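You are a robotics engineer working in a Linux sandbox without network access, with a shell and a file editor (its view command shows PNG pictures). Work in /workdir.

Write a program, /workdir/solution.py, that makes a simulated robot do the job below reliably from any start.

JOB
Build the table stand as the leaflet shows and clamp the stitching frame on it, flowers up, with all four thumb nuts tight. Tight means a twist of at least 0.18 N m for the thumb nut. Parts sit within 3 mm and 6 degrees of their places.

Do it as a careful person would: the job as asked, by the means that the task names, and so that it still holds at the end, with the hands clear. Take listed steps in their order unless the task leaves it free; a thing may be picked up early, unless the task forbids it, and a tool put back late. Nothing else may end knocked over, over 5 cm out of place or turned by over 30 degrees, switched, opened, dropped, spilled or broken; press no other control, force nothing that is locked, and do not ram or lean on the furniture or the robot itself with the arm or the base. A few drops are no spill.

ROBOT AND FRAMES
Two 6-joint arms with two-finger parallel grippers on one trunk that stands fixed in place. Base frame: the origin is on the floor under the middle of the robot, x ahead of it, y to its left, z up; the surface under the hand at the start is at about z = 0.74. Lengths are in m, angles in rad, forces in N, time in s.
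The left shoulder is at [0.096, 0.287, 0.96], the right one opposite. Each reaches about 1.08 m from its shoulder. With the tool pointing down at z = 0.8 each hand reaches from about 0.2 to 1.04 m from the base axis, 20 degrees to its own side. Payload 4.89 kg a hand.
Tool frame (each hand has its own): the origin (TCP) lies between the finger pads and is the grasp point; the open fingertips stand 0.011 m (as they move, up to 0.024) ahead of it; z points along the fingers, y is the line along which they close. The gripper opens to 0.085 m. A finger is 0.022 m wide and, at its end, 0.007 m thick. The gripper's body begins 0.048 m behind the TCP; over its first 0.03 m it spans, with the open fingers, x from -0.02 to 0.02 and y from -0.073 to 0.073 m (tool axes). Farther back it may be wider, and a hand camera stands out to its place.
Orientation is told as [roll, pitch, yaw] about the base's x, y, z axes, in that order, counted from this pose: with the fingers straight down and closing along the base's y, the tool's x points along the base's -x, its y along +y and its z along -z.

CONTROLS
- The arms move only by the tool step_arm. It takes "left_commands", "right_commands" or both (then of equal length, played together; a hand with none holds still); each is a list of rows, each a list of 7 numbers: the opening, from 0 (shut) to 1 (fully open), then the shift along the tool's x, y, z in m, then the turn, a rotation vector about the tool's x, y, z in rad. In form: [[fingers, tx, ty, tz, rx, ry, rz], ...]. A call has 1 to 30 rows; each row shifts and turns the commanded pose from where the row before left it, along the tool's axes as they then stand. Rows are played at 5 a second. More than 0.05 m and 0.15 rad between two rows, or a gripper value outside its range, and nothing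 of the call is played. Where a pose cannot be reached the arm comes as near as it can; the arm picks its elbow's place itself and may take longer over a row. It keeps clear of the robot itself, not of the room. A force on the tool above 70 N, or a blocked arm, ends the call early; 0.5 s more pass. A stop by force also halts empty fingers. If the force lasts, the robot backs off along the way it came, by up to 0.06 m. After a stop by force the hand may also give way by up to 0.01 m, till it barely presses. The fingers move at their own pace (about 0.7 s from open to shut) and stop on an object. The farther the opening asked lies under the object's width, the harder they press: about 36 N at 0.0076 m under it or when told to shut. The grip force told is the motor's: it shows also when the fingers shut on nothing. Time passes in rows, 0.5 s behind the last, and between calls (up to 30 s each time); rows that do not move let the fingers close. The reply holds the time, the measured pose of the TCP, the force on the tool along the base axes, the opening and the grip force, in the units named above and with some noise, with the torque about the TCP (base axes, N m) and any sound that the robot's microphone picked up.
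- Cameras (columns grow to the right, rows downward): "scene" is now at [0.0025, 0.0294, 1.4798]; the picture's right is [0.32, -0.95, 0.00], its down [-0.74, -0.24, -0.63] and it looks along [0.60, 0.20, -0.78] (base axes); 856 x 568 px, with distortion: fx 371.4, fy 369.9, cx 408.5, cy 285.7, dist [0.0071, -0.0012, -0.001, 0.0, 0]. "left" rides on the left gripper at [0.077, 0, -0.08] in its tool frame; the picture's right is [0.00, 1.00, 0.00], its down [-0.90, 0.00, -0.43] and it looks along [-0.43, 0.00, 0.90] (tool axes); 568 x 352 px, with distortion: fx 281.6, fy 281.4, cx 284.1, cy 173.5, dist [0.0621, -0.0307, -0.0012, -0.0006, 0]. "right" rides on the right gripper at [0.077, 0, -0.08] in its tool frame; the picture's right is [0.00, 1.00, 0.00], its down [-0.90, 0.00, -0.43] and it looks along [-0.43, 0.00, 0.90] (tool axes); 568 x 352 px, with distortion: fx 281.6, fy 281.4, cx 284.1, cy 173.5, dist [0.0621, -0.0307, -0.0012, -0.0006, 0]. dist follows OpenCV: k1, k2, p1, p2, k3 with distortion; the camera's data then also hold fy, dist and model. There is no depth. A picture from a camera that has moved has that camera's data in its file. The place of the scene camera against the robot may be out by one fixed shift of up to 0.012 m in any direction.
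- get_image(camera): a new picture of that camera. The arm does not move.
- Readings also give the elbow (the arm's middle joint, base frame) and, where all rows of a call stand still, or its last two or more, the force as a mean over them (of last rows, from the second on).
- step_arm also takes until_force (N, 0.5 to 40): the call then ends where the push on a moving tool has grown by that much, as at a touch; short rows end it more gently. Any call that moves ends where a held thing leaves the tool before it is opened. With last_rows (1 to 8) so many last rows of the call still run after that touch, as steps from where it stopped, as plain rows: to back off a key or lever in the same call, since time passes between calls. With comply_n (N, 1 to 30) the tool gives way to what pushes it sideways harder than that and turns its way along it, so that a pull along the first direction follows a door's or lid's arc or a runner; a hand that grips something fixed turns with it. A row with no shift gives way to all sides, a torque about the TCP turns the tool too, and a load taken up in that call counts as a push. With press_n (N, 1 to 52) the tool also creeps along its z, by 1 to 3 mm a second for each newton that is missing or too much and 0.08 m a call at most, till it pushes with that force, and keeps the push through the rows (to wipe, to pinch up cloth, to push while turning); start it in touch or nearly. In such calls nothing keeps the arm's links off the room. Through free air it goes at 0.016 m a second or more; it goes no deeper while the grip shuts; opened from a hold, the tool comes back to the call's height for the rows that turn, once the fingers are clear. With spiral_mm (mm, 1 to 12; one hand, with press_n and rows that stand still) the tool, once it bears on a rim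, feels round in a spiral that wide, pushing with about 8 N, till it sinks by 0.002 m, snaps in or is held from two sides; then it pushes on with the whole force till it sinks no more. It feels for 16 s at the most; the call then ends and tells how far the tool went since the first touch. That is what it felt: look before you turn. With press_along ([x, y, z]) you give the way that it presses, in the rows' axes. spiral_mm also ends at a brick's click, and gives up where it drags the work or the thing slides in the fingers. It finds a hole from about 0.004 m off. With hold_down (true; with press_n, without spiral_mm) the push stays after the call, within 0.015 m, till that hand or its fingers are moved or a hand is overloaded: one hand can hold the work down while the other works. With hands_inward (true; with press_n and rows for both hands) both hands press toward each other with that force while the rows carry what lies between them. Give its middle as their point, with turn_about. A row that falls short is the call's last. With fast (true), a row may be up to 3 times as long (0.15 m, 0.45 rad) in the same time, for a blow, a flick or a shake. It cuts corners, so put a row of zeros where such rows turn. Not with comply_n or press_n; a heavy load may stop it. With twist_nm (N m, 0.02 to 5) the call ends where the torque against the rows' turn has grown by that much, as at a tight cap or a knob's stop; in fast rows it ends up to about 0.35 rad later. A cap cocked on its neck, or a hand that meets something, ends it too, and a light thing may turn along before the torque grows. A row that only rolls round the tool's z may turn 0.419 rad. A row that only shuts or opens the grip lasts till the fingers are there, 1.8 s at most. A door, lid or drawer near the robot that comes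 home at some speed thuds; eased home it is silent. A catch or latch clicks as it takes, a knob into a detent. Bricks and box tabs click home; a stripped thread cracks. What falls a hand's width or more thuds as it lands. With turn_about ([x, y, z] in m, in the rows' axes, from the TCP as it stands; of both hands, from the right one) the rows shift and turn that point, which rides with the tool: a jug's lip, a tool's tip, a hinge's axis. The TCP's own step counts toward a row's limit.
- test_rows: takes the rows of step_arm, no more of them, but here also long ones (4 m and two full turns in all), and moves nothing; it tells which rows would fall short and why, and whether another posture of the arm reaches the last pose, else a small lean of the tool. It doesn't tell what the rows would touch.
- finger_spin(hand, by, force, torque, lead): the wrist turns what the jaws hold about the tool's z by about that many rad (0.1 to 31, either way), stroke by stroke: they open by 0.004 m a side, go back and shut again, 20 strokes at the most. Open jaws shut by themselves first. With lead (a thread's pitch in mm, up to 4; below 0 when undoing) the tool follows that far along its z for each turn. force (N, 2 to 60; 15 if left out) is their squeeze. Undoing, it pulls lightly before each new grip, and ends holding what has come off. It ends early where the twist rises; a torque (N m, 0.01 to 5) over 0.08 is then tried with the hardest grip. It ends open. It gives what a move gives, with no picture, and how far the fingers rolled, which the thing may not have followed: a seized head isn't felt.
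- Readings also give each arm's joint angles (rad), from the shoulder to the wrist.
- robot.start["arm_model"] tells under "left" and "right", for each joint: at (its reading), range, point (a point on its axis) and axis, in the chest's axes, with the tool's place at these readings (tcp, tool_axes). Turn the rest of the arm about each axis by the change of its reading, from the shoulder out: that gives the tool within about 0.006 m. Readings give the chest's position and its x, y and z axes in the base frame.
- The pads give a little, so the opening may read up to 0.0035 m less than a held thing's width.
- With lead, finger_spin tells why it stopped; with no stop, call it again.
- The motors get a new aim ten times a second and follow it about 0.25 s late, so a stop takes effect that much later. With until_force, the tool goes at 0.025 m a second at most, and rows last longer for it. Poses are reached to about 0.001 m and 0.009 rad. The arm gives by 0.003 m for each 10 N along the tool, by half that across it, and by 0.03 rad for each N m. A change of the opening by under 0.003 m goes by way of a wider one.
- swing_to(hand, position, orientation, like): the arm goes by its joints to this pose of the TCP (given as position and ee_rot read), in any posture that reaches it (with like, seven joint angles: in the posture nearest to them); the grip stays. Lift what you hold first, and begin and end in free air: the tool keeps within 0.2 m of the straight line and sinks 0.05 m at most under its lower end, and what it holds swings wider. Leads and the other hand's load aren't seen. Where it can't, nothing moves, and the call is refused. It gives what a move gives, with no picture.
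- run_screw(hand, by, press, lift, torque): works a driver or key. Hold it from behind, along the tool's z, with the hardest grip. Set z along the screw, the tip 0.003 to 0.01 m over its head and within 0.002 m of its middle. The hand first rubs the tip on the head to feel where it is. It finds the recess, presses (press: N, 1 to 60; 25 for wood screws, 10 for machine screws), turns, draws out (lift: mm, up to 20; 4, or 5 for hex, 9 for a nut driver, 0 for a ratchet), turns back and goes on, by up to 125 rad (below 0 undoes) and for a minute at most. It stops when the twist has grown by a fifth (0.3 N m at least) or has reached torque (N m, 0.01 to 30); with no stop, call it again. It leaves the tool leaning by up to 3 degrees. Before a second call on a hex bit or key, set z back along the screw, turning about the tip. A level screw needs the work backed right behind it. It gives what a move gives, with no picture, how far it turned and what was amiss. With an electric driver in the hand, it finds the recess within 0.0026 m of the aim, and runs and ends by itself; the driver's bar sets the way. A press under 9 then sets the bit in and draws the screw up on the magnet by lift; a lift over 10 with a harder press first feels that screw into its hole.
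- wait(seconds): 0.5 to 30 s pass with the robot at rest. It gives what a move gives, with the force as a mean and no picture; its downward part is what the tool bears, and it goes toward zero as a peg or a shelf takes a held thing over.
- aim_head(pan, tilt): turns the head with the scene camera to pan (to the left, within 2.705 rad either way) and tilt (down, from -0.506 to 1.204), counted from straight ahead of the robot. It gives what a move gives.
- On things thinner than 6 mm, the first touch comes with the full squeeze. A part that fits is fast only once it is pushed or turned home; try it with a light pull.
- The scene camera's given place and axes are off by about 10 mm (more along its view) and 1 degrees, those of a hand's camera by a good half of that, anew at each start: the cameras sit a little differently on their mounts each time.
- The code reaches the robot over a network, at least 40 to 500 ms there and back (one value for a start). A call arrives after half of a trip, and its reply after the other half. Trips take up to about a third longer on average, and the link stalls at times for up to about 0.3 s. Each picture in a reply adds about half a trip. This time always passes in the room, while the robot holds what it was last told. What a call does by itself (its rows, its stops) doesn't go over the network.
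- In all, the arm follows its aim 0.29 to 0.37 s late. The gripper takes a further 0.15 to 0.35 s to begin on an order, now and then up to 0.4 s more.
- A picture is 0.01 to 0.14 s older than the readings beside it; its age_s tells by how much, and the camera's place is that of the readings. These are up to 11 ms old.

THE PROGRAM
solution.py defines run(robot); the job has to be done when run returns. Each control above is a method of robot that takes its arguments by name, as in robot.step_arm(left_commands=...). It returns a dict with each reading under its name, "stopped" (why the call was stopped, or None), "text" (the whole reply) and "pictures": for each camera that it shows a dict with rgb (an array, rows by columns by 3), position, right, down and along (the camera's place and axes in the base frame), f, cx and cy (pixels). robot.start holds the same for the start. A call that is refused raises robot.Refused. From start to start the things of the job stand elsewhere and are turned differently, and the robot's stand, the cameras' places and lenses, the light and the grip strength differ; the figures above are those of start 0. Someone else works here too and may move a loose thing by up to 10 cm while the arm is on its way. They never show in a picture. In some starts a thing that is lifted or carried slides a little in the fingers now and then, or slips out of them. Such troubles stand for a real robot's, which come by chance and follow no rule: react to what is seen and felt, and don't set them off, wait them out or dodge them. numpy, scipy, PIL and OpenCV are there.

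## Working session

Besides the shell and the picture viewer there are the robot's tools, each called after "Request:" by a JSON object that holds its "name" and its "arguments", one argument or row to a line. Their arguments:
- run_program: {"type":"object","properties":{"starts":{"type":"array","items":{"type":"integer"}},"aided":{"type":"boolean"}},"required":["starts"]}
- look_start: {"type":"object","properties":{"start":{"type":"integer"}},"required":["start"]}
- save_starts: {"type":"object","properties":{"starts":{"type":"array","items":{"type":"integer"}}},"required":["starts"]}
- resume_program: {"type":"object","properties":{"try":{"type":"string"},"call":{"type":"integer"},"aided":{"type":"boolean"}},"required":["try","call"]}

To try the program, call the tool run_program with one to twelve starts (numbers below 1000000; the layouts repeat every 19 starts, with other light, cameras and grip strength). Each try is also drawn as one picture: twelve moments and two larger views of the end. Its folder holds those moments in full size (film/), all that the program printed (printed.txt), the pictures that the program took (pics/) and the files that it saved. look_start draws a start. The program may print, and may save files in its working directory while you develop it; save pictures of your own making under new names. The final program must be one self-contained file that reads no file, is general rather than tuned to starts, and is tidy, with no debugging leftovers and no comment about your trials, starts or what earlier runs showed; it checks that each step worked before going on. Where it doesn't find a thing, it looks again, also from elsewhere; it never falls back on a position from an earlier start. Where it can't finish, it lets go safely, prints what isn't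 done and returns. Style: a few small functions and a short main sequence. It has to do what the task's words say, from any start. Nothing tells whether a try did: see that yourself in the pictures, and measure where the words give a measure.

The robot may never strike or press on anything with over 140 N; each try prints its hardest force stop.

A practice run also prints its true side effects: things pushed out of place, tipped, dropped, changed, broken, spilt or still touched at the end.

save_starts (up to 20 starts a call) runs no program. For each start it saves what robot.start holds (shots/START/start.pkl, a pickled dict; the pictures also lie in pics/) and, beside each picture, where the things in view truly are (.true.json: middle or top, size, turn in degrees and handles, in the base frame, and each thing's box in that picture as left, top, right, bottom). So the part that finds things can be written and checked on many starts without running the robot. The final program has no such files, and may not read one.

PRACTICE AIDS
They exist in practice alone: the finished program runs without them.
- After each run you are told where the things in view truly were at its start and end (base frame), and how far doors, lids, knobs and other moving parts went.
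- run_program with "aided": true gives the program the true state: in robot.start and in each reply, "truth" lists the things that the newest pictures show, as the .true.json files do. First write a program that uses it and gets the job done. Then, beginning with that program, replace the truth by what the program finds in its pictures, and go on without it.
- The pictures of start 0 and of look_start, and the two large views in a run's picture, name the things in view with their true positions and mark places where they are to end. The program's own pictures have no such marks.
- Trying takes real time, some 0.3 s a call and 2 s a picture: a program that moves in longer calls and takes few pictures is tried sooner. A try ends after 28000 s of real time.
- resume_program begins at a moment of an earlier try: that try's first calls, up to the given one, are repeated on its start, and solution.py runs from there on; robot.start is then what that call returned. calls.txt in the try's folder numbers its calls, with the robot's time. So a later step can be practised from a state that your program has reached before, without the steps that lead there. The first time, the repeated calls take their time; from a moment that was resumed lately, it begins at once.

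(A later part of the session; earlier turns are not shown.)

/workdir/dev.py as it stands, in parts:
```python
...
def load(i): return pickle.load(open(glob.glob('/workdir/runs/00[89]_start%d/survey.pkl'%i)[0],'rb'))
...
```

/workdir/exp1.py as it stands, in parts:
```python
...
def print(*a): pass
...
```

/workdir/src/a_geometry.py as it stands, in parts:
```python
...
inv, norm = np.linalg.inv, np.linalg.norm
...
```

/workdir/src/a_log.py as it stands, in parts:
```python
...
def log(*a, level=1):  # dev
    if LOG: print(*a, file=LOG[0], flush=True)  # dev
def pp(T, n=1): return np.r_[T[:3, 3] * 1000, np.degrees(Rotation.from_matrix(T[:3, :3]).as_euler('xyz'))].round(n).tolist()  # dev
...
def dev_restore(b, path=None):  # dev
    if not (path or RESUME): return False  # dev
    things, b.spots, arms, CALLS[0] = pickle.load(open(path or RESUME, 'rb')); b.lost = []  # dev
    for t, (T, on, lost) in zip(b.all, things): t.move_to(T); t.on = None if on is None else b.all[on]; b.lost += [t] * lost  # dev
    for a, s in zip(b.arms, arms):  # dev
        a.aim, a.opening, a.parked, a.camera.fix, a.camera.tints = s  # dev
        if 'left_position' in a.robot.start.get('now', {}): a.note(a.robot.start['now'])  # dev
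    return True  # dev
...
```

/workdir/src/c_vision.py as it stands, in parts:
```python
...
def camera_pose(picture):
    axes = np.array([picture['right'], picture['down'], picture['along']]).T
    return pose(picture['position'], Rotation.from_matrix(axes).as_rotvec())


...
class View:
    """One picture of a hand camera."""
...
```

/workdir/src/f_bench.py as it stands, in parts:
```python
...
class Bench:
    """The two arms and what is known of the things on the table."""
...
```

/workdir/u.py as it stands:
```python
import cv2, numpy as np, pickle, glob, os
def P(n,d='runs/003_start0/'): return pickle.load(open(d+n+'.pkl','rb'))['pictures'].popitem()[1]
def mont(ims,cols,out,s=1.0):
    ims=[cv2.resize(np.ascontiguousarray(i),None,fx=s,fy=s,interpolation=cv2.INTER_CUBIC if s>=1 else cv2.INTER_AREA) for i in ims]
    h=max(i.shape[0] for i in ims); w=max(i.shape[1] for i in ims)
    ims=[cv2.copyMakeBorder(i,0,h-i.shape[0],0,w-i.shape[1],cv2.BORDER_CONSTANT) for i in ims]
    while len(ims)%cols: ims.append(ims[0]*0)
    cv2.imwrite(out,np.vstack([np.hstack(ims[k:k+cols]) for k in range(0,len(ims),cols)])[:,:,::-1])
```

Request:
{"name": "run_program", "arguments": {
  "starts": [0,8,13]
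}}

```text
start 0: the program crashed; ended at 111 s after 46 calls; force stops 0; side effects: fs dish is still touched; picture: runs/010_start0/film.png
truly, at the start (base frame, m): stand board middle [0.631, 0.26, 0.751], turned -90.0 degrees; stand leg middle [0.7, 0.043, 0.819], turned -93.0 degrees; toe clamp middle [0.435, 0.227, 0.75], turned 1.0 degrees; stand leg middle [0.696, -0.024, 0.819], turned -93.0 degrees; toe clamp middle [0.457, 0.011, 0.75], turned 134.0 degrees; stand leg middle [0.692, -0.09, 0.819], turned -93.0 degrees; toe clamp middle [0.611, 0.064, 0.75], turned 176.0 degrees; stand leg middle [0.689, -0.157, 0.819], turned -93.0 degrees; toe clamp middle [0.443, -0.068, 0.75], turned -149.0 degrees; side bar middle [0.717, 0.621, 0.75], turned 44.0 degrees; side bar middle [0.839, 0.361, 0.75], turned 7.0 degrees; stitching frame middle [0.518, 0.57, 0.747], turned -87.0 degrees; needle dish middle [0.53, -0.08, 0.752], turned 158.0 degrees; pincushion middle [0.834, 0.148, 0.762], turned 87.0 degrees; chart post middle [0.781, 0.015, 0.823], turned -90.0 degrees; stitch chart card middle [0.779, -0.12, 0.78], turned -90.0 degrees
truly, at the end (base frame, m): stand board middle [0.631, 0.26, 0.751], turned -90.0 degrees; stand leg middle [0.7, 0.043, 0.819], turned -93.0 degrees; toe clamp middle [0.435, 0.227, 0.75], turned 1.0 degrees; stand leg middle [0.696, -0.024, 0.819], turned -93.0 degrees; toe clamp middle [0.457, 0.011, 0.75], turned 134.0 degrees; stand leg middle [0.692, -0.09, 0.819], turned -93.0 degrees; toe clamp middle [0.611, 0.064, 0.75], turned 176.0 degrees; stand leg middle [0.689, -0.157, 0.819], turned -93.0 degrees; toe clamp middle [0.443, -0.068, 0.75], turned -149.0 degrees; stitching frame middle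 [0.518, 0.57, 0.747], turned -87.0 degrees; needle dish middle [0.531, -0.021, 0.752], turned 162.0 degrees; chart post middle [0.781, 0.015, 0.823], turned -90.0 degrees; stitch chart card middle [0.779, -0.12, 0.78], turned -90.0 degrees; thumb nut middle [0.451, 0.069, 0.748], turned -7.0 degrees; thumb nut middle [0.505, -0.158, 0.748], turned -178.0 degrees; thumb nut middle [0.614, -0.01, 0.748], turned 166.0 degrees
Traceback (most recent call last):
  File "solution.py", line 1193, in run
    mount(bench, kind, place)
    ~~~~~^^^^^^^^^^^^^^^^^^^^
  File "solution.py", line 1172, in mount
    pick(bench, part, move)
    ~~~~^^^^^^^^^^^^^^^^^^^
  File "solution.py", line 1020, in pick
    arm.move(backed(T, 0.05), T, until_force=8)
    ~~~~~~~~^^^^^^^^^^^^^^^^^^^^^^^^^^^^^^^^^^^
  File "solution.py", line 650, in move
    raise Setback(f'the {self.side} arm was stopped: {self.stopped}')
<run_path>.Setback: the left arm was stopped: stopped in row 4 (left hand): the force on the tool changed by as much as was asked; the commanded pose now lies on the row's line, as far along as the tool got

start 8: the program crashed; ended at 123 s after 47 calls; force stops 0; side effects: none; picture: runs/010_start8/film.png
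truly, at the start (base frame, m): stand board middle [0.546, 0.116, 0.751], turned -92.0 degrees; stand leg middle [0.647, -0.112, 0.819], turned -90.0 degrees; toe clamp middle [0.552, -0.138, 0.75], turned -127.0 degrees; stand leg middle [0.647, -0.179, 0.819], turned -90.0 degrees; toe clamp middle [0.843, -0.222, 0.75], turned 174.0 degrees; stand leg middle [0.646, -0.245, 0.819], turned -90.0 degrees; toe clamp middle [0.573, -0.327, 0.75], turned -160.0 degrees; stand leg middle [0.646, -0.312, 0.819], turned -90.0 degrees; toe clamp middle [0.416, -0.36, 0.75], turned 46.0 degrees; side bar middle [0.647, 0.431, 0.75], turned -4.0 degrees; side bar middle [0.833, 0.453, 0.75], turned -90.0 degrees; stitching frame middle [0.505, 0.44, 0.747], turned -89.0 degrees; needle dish middle [0.809, 0.022, 0.752], turned 104.0 degrees; pincushion middle [0.807, -0.143, 0.762], turned 76.0 degrees; chart post middle [0.731, -0.135, 0.823], turned -90.0 degrees; stitch chart card middle [0.729, -0.27, 0.78], turned -90.0 degrees
truly, at the end (base frame, m): stand board middle [0.546, 0.116, 0.751], turned -92.0 degrees; stand leg middle [0.647, -0.112, 0.819], turned -90.0 degrees; toe clamp middle [0.552, -0.138, 0.75], turned -127.0 degrees; stand leg middle [0.647, -0.179, 0.819], turned -90.0 degrees; toe clamp middle [0.843, -0.222, 0.75], turned 174.0 degrees; stand leg middle [0.646, -0.245, 0.819], turned -90.0 degrees; toe clamp middle [0.573, -0.327, 0.75], turned -160.0 degrees; stand leg middle [0.646, -0.312, 0.819], turned -90.0 degrees; toe clamp middle [0.416, -0.36, 0.75], turned 46.0 degrees; side bar middle [0.647, 0.431, 0.75], turned -4.0 degrees; stitching frame middle [0.505, 0.44, 0.747], turned -89.0 degrees; needle dish middle [0.786, 0.085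, 0.752], turned 105.0 degrees; pincushion middle [0.807, -0.143, 0.762], turned 76.0 degrees; chart post middle [0.731, -0.135, 0.823], turned -90.0 degrees; stitch chart card middle [0.729, -0.27, 0.78], turned -90.0 degrees; thumb nut middle [0.445, -0.181, 0.748], turned 101.0 degrees
Traceback (most recent call last):
  File "solution.py", line 1193, in run
    mount(bench, kind, place)
    ~~~~~^^^^^^^^^^^^^^^^^^^^
  File "solution.py", line 1172, in mount
    pick(bench, part, move)
    ~~~~^^^^^^^^^^^^^^^^^^^
  File "solution.py", line 1025, in pick
    raise Setback(f'the {part.kind} is not in the grip')
<run_path>.Setback: the dish is not in the grip

start 13: the program crashed; ended at 239 s after 88 calls; force stops 0; side effects: fs cushion is still touched; picture: runs/010_start13/film.png
truly, at the start (base frame, m): stand board middle [0.687, 0.217, 0.751], turned -91.0 degrees; stand leg middle [0.755, 0.005, 0.819], turned -89.0 degrees; toe clamp middle [0.56, 0.027, 0.75], turned 33.0 degrees; stand leg middle [0.756, -0.062, 0.819], turned -89.0 degrees; toe clamp middle [0.684, 0.041, 0.75], turned -90.0 degrees; stand leg middle [0.758, -0.128, 0.819], turned -89.0 degrees; toe clamp middle [0.582, -0.095, 0.75], turned 89.0 degrees; stand leg middle [0.759, -0.195, 0.819], turned -89.0 degrees; toe clamp middle [0.499, 0.035, 0.75], turned -151.0 degrees; side bar middle [0.729, 0.51, 0.75], turned 1.0 degrees; side bar middle [0.911, 0.543, 0.75], turned -108.0 degrees; stitching frame middle [0.594, 0.517, 0.747], turned -90.0 degrees; needle dish middle [0.669, -0.048, 0.752], turned -106.0 degrees; pincushion middle [0.976, -0.065, 0.762], turned -90.0 degrees; chart post middle [0.833, -0.022, 0.823], turned -90.0 degrees; stitch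 chart card middle [0.831, -0.157, 0.78], turned -90.0 degrees
truly, at the end (base frame, m): stand board middle [0.687, 0.216, 0.751], turned -91.0 degrees; stand leg middle [0.755, 0.005, 0.819], turned -89.0 degrees; toe clamp middle [0.56, 0.027, 0.75], turned 33.0 degrees; stand leg middle [0.756, -0.062, 0.819], turned -89.0 degrees; toe clamp middle [0.684, 0.041, 0.75], turned -90.0 degrees; stand leg middle [0.758, -0.128, 0.819], turned -89.0 degrees; toe clamp middle [0.582, -0.095, 0.75], turned 89.0 degrees; stand leg middle [0.759, -0.195, 0.819], turned -89.0 degrees; toe clamp middle [0.499, 0.035, 0.75], turned -151.0 degrees; side bar middle [0.729, 0.51, 0.75], turned 1.0 degrees; side bar middle [0.911, 0.543, 0.75], turned -108.0 degrees; stitching frame middle [0.594, 0.517, 0.747], turned -90.0 degrees; needle dish middle [0.576, 0.258, 0.768], turned -91.0 degrees; pincushion middle [0.573, 0.163, 0.797], turned 46.0 degrees; chart post middle [0.833, -0.022, 0.823], turned -90.0 degrees; stitch chart card middle [0.831, -0.157, 0.78], turned -90.0 degrees
Traceback (most recent call last):
  File "solution.py", line 1193, in run
    mount(bench, kind, place)
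    ~~~~~^^^^^^^^^^^^^^^^^^^^
  File "solution.py", line 1173, in mount
    return put(bench, part, move)
  File "solution.py", line 1131, in put
    raise Setback(f'the {part.kind} does not go in')
<run_path>.Setback: the pincushion does not go in
```

```bash
cd /workdir; for s in 0 8; do echo "--- $s"; grep -v "search\|   pic" runs/010_start$s/log.txt | tail -12 | cut -c1-220; done; echo --- 13; grep -v "search" runs/010_start13/log.txt | cut -c1-200 | awk 'NR>60' | grep -v "  pic \|travel"; grep mount runs/010_start13/log.txt | head -12
```

```text
--- 0
      miss [-0.98  0.37  0.84] [-0.15  0.1  -0.11]
      mount [1.74, 0.3, 0.3, -0.03, 0.07, 0.04]
  calibrated right [631.6, 259.6, 739.6, 0.0, 0.0, -90.0] 0.88 [3.6, 2.9, -12.1, 0.4, -0.3, -0.1]
==== call 42 cpu 37 real 124
dish [-40.0, -112.0, 16.0, 0.0, 0.0, 0.0] [np.float64(0.15)] ('left', [530.6, -79.7, 739.4, 0.0, 0.0, -22.2], [-0.0, 0.0, 33.4, 180.0, 0.0, 180.0], 0.059899999999999995)
   travel right 0.97 spare 0.02
      miss [0.8 1.8 3. ] [-0.   -0.17 -0.23]
   travel left 0.848 spare 0.165
      miss [ 2.55 -2.19  0.5 ] [-0.   -0.17 -0.25]
      mount [0.11, 0.16, -0.13, -0.04, -0.0, -0.01]
  seen 0.71 [0.2, 0.1, 0.1, 0.0, 0.0, 0.0]
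   stopped stopped in row 4 (left hand): the force on the tool changed by as much as was asked; the commanded pose now lies on the row's line, as far along as the tool got [-0.6 -0.3  1.4] [529.6, -80.1, 782.6, -179.8, -
--- 8
      mount [1.45, 0.96, 0.62, -0.2, 0.15, -0.02]
  calibrated right [547.0, 115.0, 738.9, 0.0, 0.0, -92.2] 0.91 [-3.2, -2.6, -7.7, 0.8, -0.4, 0.1]
==== call 42 cpu 35 real 133
dish [-40.0, -112.0, 16.0, 0.0, 0.0, 0.0] [np.float64(0.24)] ('left', [809.7, 21.9, 739.5, 0.0, 0.0, 103.9], [-0.0, 0.0, 33.4, 180.0, 0.0, 180.0], 0.059899999999999995)
   travel right 0.971 spare 0.151
      miss [-2.   1.  -0.5] [-0.11  0.17  0.11]
   travel left 0.848 spare 0.067
      miss [ 0.67 -0.58  0.25] [-0.23 -0.    0.03]
      mount [1.02, -1.22, -0.08, -0.02, 0.17, -0.05]
  seen 0.67 [0.8, -0.5, -0.1, 0.0, 0.0, 0.6]
      miss [ 0.01 -0.31 -0.92] [-0.11 -0.    0.16]
  gripped 0.3 of 41.9 miss [0.3  0.   0.92] [-0.9 -0.3  0. ] 122.6
--- 13
      mount [0.55, -0.26, 0.1, -0.06, 0.03, 0.1]
      miss [-1.16  0.87 -1.27] [-0.17 -0.15  0.15]
      mount [0.29, 0.13, 0.1, 0.03, 0.02, -0.0]
      miss [-0.28  2.47 -0.89] [0.09 0.23 0.3 ]
      mount [-0.01, 0.0, 0.26, -0.03, -0.02, 0.03]
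      miss [ 1.05 -1.95 -0.65] [-0.3  -0.01 -0.16]
      mount [-0.44, -0.09, 0.15, -0.03, 0.05, -0.03]
      miss [ 1.2  -1.54 -0.05] [-0.25 -0.24  0.03]
      mount [0.37, -0.06, 0.2, 0.03, 0.1, 0.0]
      miss [ 1.28 -1.02  0.23] [-0.01  0.23 -0.16]
      mount [0.46, 0.77, 0.34, 0.01, -0.05, 0.08]
      miss [0.5  0.53 0.16] [-0.08  0.1   0.26]
      mount [-0.07, 1.16, -0.12, -0.01, -0.05, 0.02]
  calibrated right [687.0, 216.1, 739.9, 0.0, 0.0, -91.0] 0.88 [1.5, 5.9, -9.7, -0.2, -0.4, 0.3]
==== call 42 cpu 35 real 139
dish [-40.0, -112.0, 16.0, 0.0, 0.0, 0.0] [np.float64(0.76)] ('left', [669.0, -48.1, 739.4, 0.0, 0.0, -106.1], [-3.7, 0.0, 34.4, 180.0, 12.0, 180.0], 0.059899999999999995)
      miss [ 1.6 -0.5 -3.9] [-0.23  0.23  0.  ]
      miss [ 1.19 -0.01 -0.28] [ 0.14  0.03 -0.13]
      mount [0.39, 1.58, -0.03, -0.03, -0.07, 0.02]
  seen 0.71 [0.0, 0.7, 0.1, 0.0, 0.0, 0.1]
      miss [0.61 1.15 1.22] [ 0.12 -0.08 -0.04]
  gripped 41.9 of 41.9 miss [ 1.5   0.   -0.93] [-0.6  0.3  0.4] 139.2
      miss [-0.01  0.72  0.98] [ 0.1  -0.07 -0.03]
      miss [-1.64 -0.9  -0.04] [-0.21  0.09 -0.07]
      mount [-0.17, 1.43, 0.07, 0.06, -0.02, 0.02]
  in hand [0.59 0.38 0.44 0.59 0.57 0.4 ] [0.1, -0.4, -0.6, 0.1, 1.3, 0.0]
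  stand 0.86 127 [-0.1, 0.43, 0.0, 0.0, 0.0, -0.01]
      miss [ 0.4  -0.46 -0.23] [ 0.13  0.16 -0.07]
    peck 0 [-0.3, 0.04, 1.07, 0.34, 0.22, 0.06] F [-2.4  0.1  2.1] M [0.09 0.02 0.01] 150.0
    lower [-0.3, 0.04, 0.87, 0.45, 0.1, 0.04] [-1.6 -0.7  7.2] [0.24 0.17 0.03] 151.8
      miss [0.23 0.47 0.73] [ 0.   -0.07 -0.02]
      mount [-0.09, 1.13, 0.23, 0.01, 0.06, -0.04]
  placed 0.78 [-0.9, 0.4, 0.9, -0.0, -0.4, 0.0] 156.4
==== call 56 cpu 37 real 179
pincushion [55.0, -112.0, 7.0, 0.0, 0.0, 0.0] [np.float64(1.46)] ('right', [976.8, -66.1, 739.4, 0.0, 0.0, -2.5], [-10.1, 0.0, 41.9, 166.9, -21.5, 32.5], 0.057999999999999996)
      miss [-0.7 -0.2 -0.9] [ 0.11 -0.   -0.11]
      miss [ 2.32 -0.04  2.26] [ 0.01 -0.02 -0.39]
      mount [-0.53, 1.18, 0.02, -0.06, 0.09, -0.02]
  seen 0.85 [-0.7, 0.5, 0.1, 0.0, 0.0, 0.0]
      miss [ 0.13 -1.29  1.9 ] [-0.3  -0.02  0.03]
  gripped 39.5 of 40.0 miss [ 0.37  0.   -1.92] [-0.1  0.2  0.2] 180.8
      miss [-0.2  -0.24  2.22] [-0.24 -0.02  0.02]
      miss [-0.76  2.5   0.74] [-0.09 -0.19 -0.18]
      mount [-0.02, -0.34, 0.08, -0.08, 0.01, 0.08]
  in hand [0.72] [1.4, -0.1, -2.5, 0.0, -0.8, -0.0]
  stand 0.73 276 [-0.25, -0.37, 0.0, 0.0, 0.0, -0.1]
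      miss [-0.4  -0.21 -1.04] [-0.14 -0.03  0.24]
    peck 0 [0.4, -0.01, 10.06, 0.41, -0.15, -0.36] F [2.3 4.2 1.1] M [ 0.14 -0.03 -0.04] 197.3
   stopped stopped in row 5 (right hand): the force on the tool changed by as much as was asked; the commanded pose now lies on the row's line, as far along as the tool got [0.  0.6 0.5] [584.1, 160.5
    lower [0.5, -0.31, 4.96, 0.57, -0.14, -0.32] [0.  0.6 0.5] [ 0.03 -0.04 -0.03] 199.4
    lower [0.8, -0.01, 4.96, 0.3, 0.24, -0.26] [-2.9 -1.4 12.8] [0.07 0.07 0.05] 201.5
      miss [ 0.4   0.29 -0.94] [ 0.03  0.08 -0.22]
      mount [-0.21, -0.16, 0.39, 0.0, -0.02, 0.03]
  in hand [0.71] [0.5, -0.0, -0.5, 0.0, -0.7, -0.0]
  stand 0.73 269 [0.06, 0.01, 0.0, 0.0, 0.0, -0.03]
      miss [0.41 0.72 0.42] [ 0.26 -0.17 -0.1 ]
    peck 0 [0.61, 0.62, 10.62, 0.08, 0.04, -0.26] F [ 0.4 -2.3  0.4] M [-0.08  0.02  0.05] 209.0
   stopped stopped in row 5 (right hand): the force on the tool changed by as much as was asked; the commanded pose now lies on the row's line, as far along as the tool got [-0.9 -1.1  1.6] [584.3, 16
    lower [0.51, 0.42, 5.82, 0.21, -0.06, -0.34] [-0.9 -1.1  1.6] [0.02 0.05 0.01] 211.0
    lower [0.61, 0.52, 5.62, 0.19, -0.11, 0.29] [-3.6 -2.8 16.2] [0.09 0.1  0.01] 213.2
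      miss [ 0.31 -0.08 -0.68] [ 0.09  0.12 -0.1 ]
      mount [-0.07, -0.15, 0.49, 0.05, 0.03, -0.04]
  in hand [0.71] [0.6, 0.0, -0.1, 0.0, -1.7, -0.0]
  stand 0.7 269 [0.16, -0.05, 0.0, 0.0, 0.0, 0.03]
      miss [ 0.18  0.27 -0.53] [ 0.11  0.23 -0.12]
    peck 0 [1.18, -0.13, 11.37, 0.01, -0.0, 0.19] F [2.5 2.7 1.5] M [ 0.04 -0.07  0.  ] 220.6
   stopped stopped in row 5 (right hand): the force on the tool changed by as much as was asked; the commanded pose now lies on the row's line, as far along as the tool got [0.8 0.7 1.7] [585.5, 160.9
    lower [1.28, 0.47, 6.07, -0.0, 0.12, 0.21] [0.8 0.7 1.7] [ 0.06 -0.04 -0.04] 222.6
    lower [1.08, 0.47, 5.87, 0.25, 0.11, 0.19] [-2.8 -1.4 15.7] [0.09 0.05 0.01] 224.7
      miss [ 0.48 -0.03  0.67] [ 0.02  0.   -0.17]
      mount [-0.09, 0.33, 0.03, -0.04, 0.06, 0.02]
  in hand [0.74] [0.9, 0.1, -0.3, -0.0, -2.5, -0.0]
  stand 0.68 272 [-0.39, -0.36, 0.0, 0.0, 0.0, 0.12]
      miss [0.26 0.53 1.09] [-0.19 -0.14 -0.11]
    peck 0 [1.46, -0.27, 10.69, 0.27, -0.22, -0.07] F [ 2.2  1.1 -0.1] M [ 0.04 -0.04 -0.01] 232.1
   stopped stopped in row 4 (right hand): the force on the tool changed by as much as was asked; the commanded pose now lies on the row's line, as far along as the tool got [ 2.6  0.6 -1.3] [586.0, 16
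    lower [1.46, -0.37, 6.69, 0.24, -0.33, -0.07] [ 2.6  0.6 -1.3] [ 0.04 -0.18  0.  ] 233.9
    lower [0.46, 0.23, 5.89, 0.09, 0.07, -0.09] [ 1.  -4.1 16.1] [ 0.11 -0.01  0.01] 236.1
      miss [-0.94  0.03  0.99] [0.29 0.15 0.24]
      mount [0.18, -0.23, 0.16, -0.03, 0.08, -0.01]
      mount [-0.17, 0.13, -0.07, 0.02, -0.01, -0.03]
      mount [0.23, -0.28, 0.14, -0.01, -0.02, 0.02]
      mount [0.13, 0.0, 0.02, 0.01, -0.03, 0.02]
      mount [0.15, -0.03, 0.11, -0.06, 0.02, 0.06]
      mount [-0.19, 0.04, -0.28, -0.0, 0.02, 0.0]
      mount [0.09, 1.76, -0.09, 0.0, 0.01, -0.05]
      mount [-0.45, 0.62, 0.51, -0.05, 0.02, -0.37]
      mount [0.34, 0.11, 0.29, -0.06, 0.0, -0.01]
      mount [1.26, 0.05, 0.25, -0.06, 0.0, 0.06]
      mount [0.14, -0.78, 0.39, -0.02, -0.02, 0.05]
      mount [0.1, -0.17, 0.48, -0.02, -0.08, 0.05]
```

```bash
cd /workdir && export OMP_NUM_THREADS=1 OPENBLAS_NUM_THREADS=1; head -12 runs/006_start0/log.txt | cut -c1-200; cat > rd.py <<'E'
from dev import *
import dev
class R: pass
def bench_at(run,call=None):
    r=R(); r.start=pickle.load(open(run+'/st/start.pkl','rb')); b=Bench(r)
    fs=sorted(glob.glob(run+'/st/[0-9]*.pkl')); f=[f for f in fs if call is None or int(f[-8:-4])<=call][-1]; dev_restore(b,f); return b
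def view_of(b,run,n):
    p,w=pickle.load(open(run+'/st/p%03d.pkl'%n,'rb'))
    side=min(b.arms,key=lambda a:abs(a.camera.K[0,0]-p['f'])+abs(a.camera.K[0,2]-p['cx'])+(0 if p.get('name',a.side)==a.side else 9)) if 'side' not in p else b.arms[p['side']!='left']
    return View(p,side.camera,w)
E
python - <<'E'
from rd import *
import re
for s in (0,8,13):
    run='runs/010_start%d'%s; b=bench_at(run)
    M=[eval(l.split('mount')[1]) for l in open(run+'/log.txt') if ' mount ' in l]
    P=[pickle.load(open(run+'/st/p%03d.pkl'%(n+1),'rb'))[0] for n in range(len(M))]
    if s==0: print(P[0].keys())
    for k,a in enumerate(b.arms):
        idx=list(range(10*k,10*k+10))+([20,21,22] if k==0 and s==13 else [20] if k==0 else list(range(23,len(M))) if s==13 else [])
        print(s,a.side,'start mount',pp(a.camera.mount,2))
        rows=[];y=[]
        for n in idx:
            T=camera_pose(P[n])@inv(a.camera.mount); Rm=T[:3,:3]
            rows.append(np.c_[Rm.T,np.eye(3)]); y.append(M[n][:3])
        A=np.concatenate(rows); y=np.concatenate(y); x=np.linalg.solve(A.T@A+.01*np.eye(6),A.T@y); print('   b,c',x,'rms',y.std().round(2),(y-A@x).std().round(2))
E
grep -c . v/a.txt; cat v/a.txt
```

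```text
dish found (array([530.66, -79.53, 739.1 ]), array([  0.  ,   0.  , 157.89])) w 0.0419 35.7 F [-0.4 -1.   0.5] miss [1.4 0.  0.7]
  F lifted [ 0.9  0.2 -1.2] [-0.03, 0.0, 0.01]
  above [ 0.  -0.9  8.9]
  in [-0.2 -0.   0.1] [-0.4  0.1  0.9] 3.1 (['the left tool went since the first touch: [-0.0003, 0.0003, -0.005]', 'stopped in row 1 (left hand): it sank and bears again, or is held from two sides; t
pin found (array([835.84, 148.38, 739.1 ]), array([  0.,   0., -90.])) w 0.04 35.9 F [ 0.3 -0.5  0.7] miss [ 0.7  0.8 -0.8]
  F lifted [0.  0.7 0.3] [-0.05, 0.04, 0.02]
  above [-0.1  2.2 16.5]
  in [ 0.6 -0.3  2.1] [ 0.5 -0.5  0.8] 5.3 (['the left tool went since the first touch: [0.0005, -0.0023, -0.0125]', 'stopped in row 1 (left hand): it sank and bears again, or is held from two sides; 
leg0 found (array([700.46,  43.13, 744.1 ]), array([ -0.  ,  -0.  , -92.53])) w 0.0241 36.1 F [ 0.7  0.  -0.5] miss [ 0.6  0.8 -0.2]
  F lifted [ 0.3 -0.6  0.3] [0.02, -0.01, 0.02]
  above [-0.4 -0.6 18.2]
  in [ 1.7  0.6 -0.5] [-5.  -2.1  9.3] 18.7 (['the left tool went since the first touch: [0.0016, 0.0006, -0.0005]'], None)
dict_keys(['position', 'right', 'down', 'along', 'f', 'cx', 'cy', 'fy', 'dist', 'model', 'age_s', 'rgb'])
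0 left start mount [76.1, 0.4, -79.3, -25.52, -0.02, 90.05]
   b,c [ 0.96  0.3  -0.39  0.92 -0.36 -0.42] rms 0.47 0.1
0 right start mount [76.0, -0.1, -80.0, -25.5, -0.02, 90.04]
   b,c [ 0.6  -0.35  0.03  0.93  0.22  0.26] rms 0.42 0.11
8 left start mount [76.0, 0.2, -79.1, -25.53, -0.13, 89.98]
   b,c [ 1.05  0.27  0.04  0.9  -0.13 -0.16] rms 0.6 0.18
8 right start mount [76.2, -0.4, -80.0, -25.53, -0.09, 89.98]
   b,c [ 0.51 -0.61  0.08  0.68  0.43  0.27] rms 0.43 0.19
13 left start mount [76.3, -0.8, -79.6, -25.49, 0.01, 90.05]
   b,c [ 0.57 -0.75 -0.07  0.61  0.73  0.14] rms 0.51 0.16
13 right start mount [76.9, -0.6, -80.0, -25.49, 0.02, 90.04]
   b,c [-0.29 -0.62 -0.48  0.05  0.53 -0.26] rms 0.37 0.19
11
1 lost [] spots 63 t24
2 lost [] spots 124 t35
3 lost [] spots 42 t27
4 lost [] spots 233 t29
5 lost [] spots 72 t32
6 lost [] spots 65 t59
7 lost [] spots 55 t34
8 lost [] spots 81 t44
9 lost [] spots 71 t29
10 lost [] spots 30 t27
11 lost [] spots 44 t35
```

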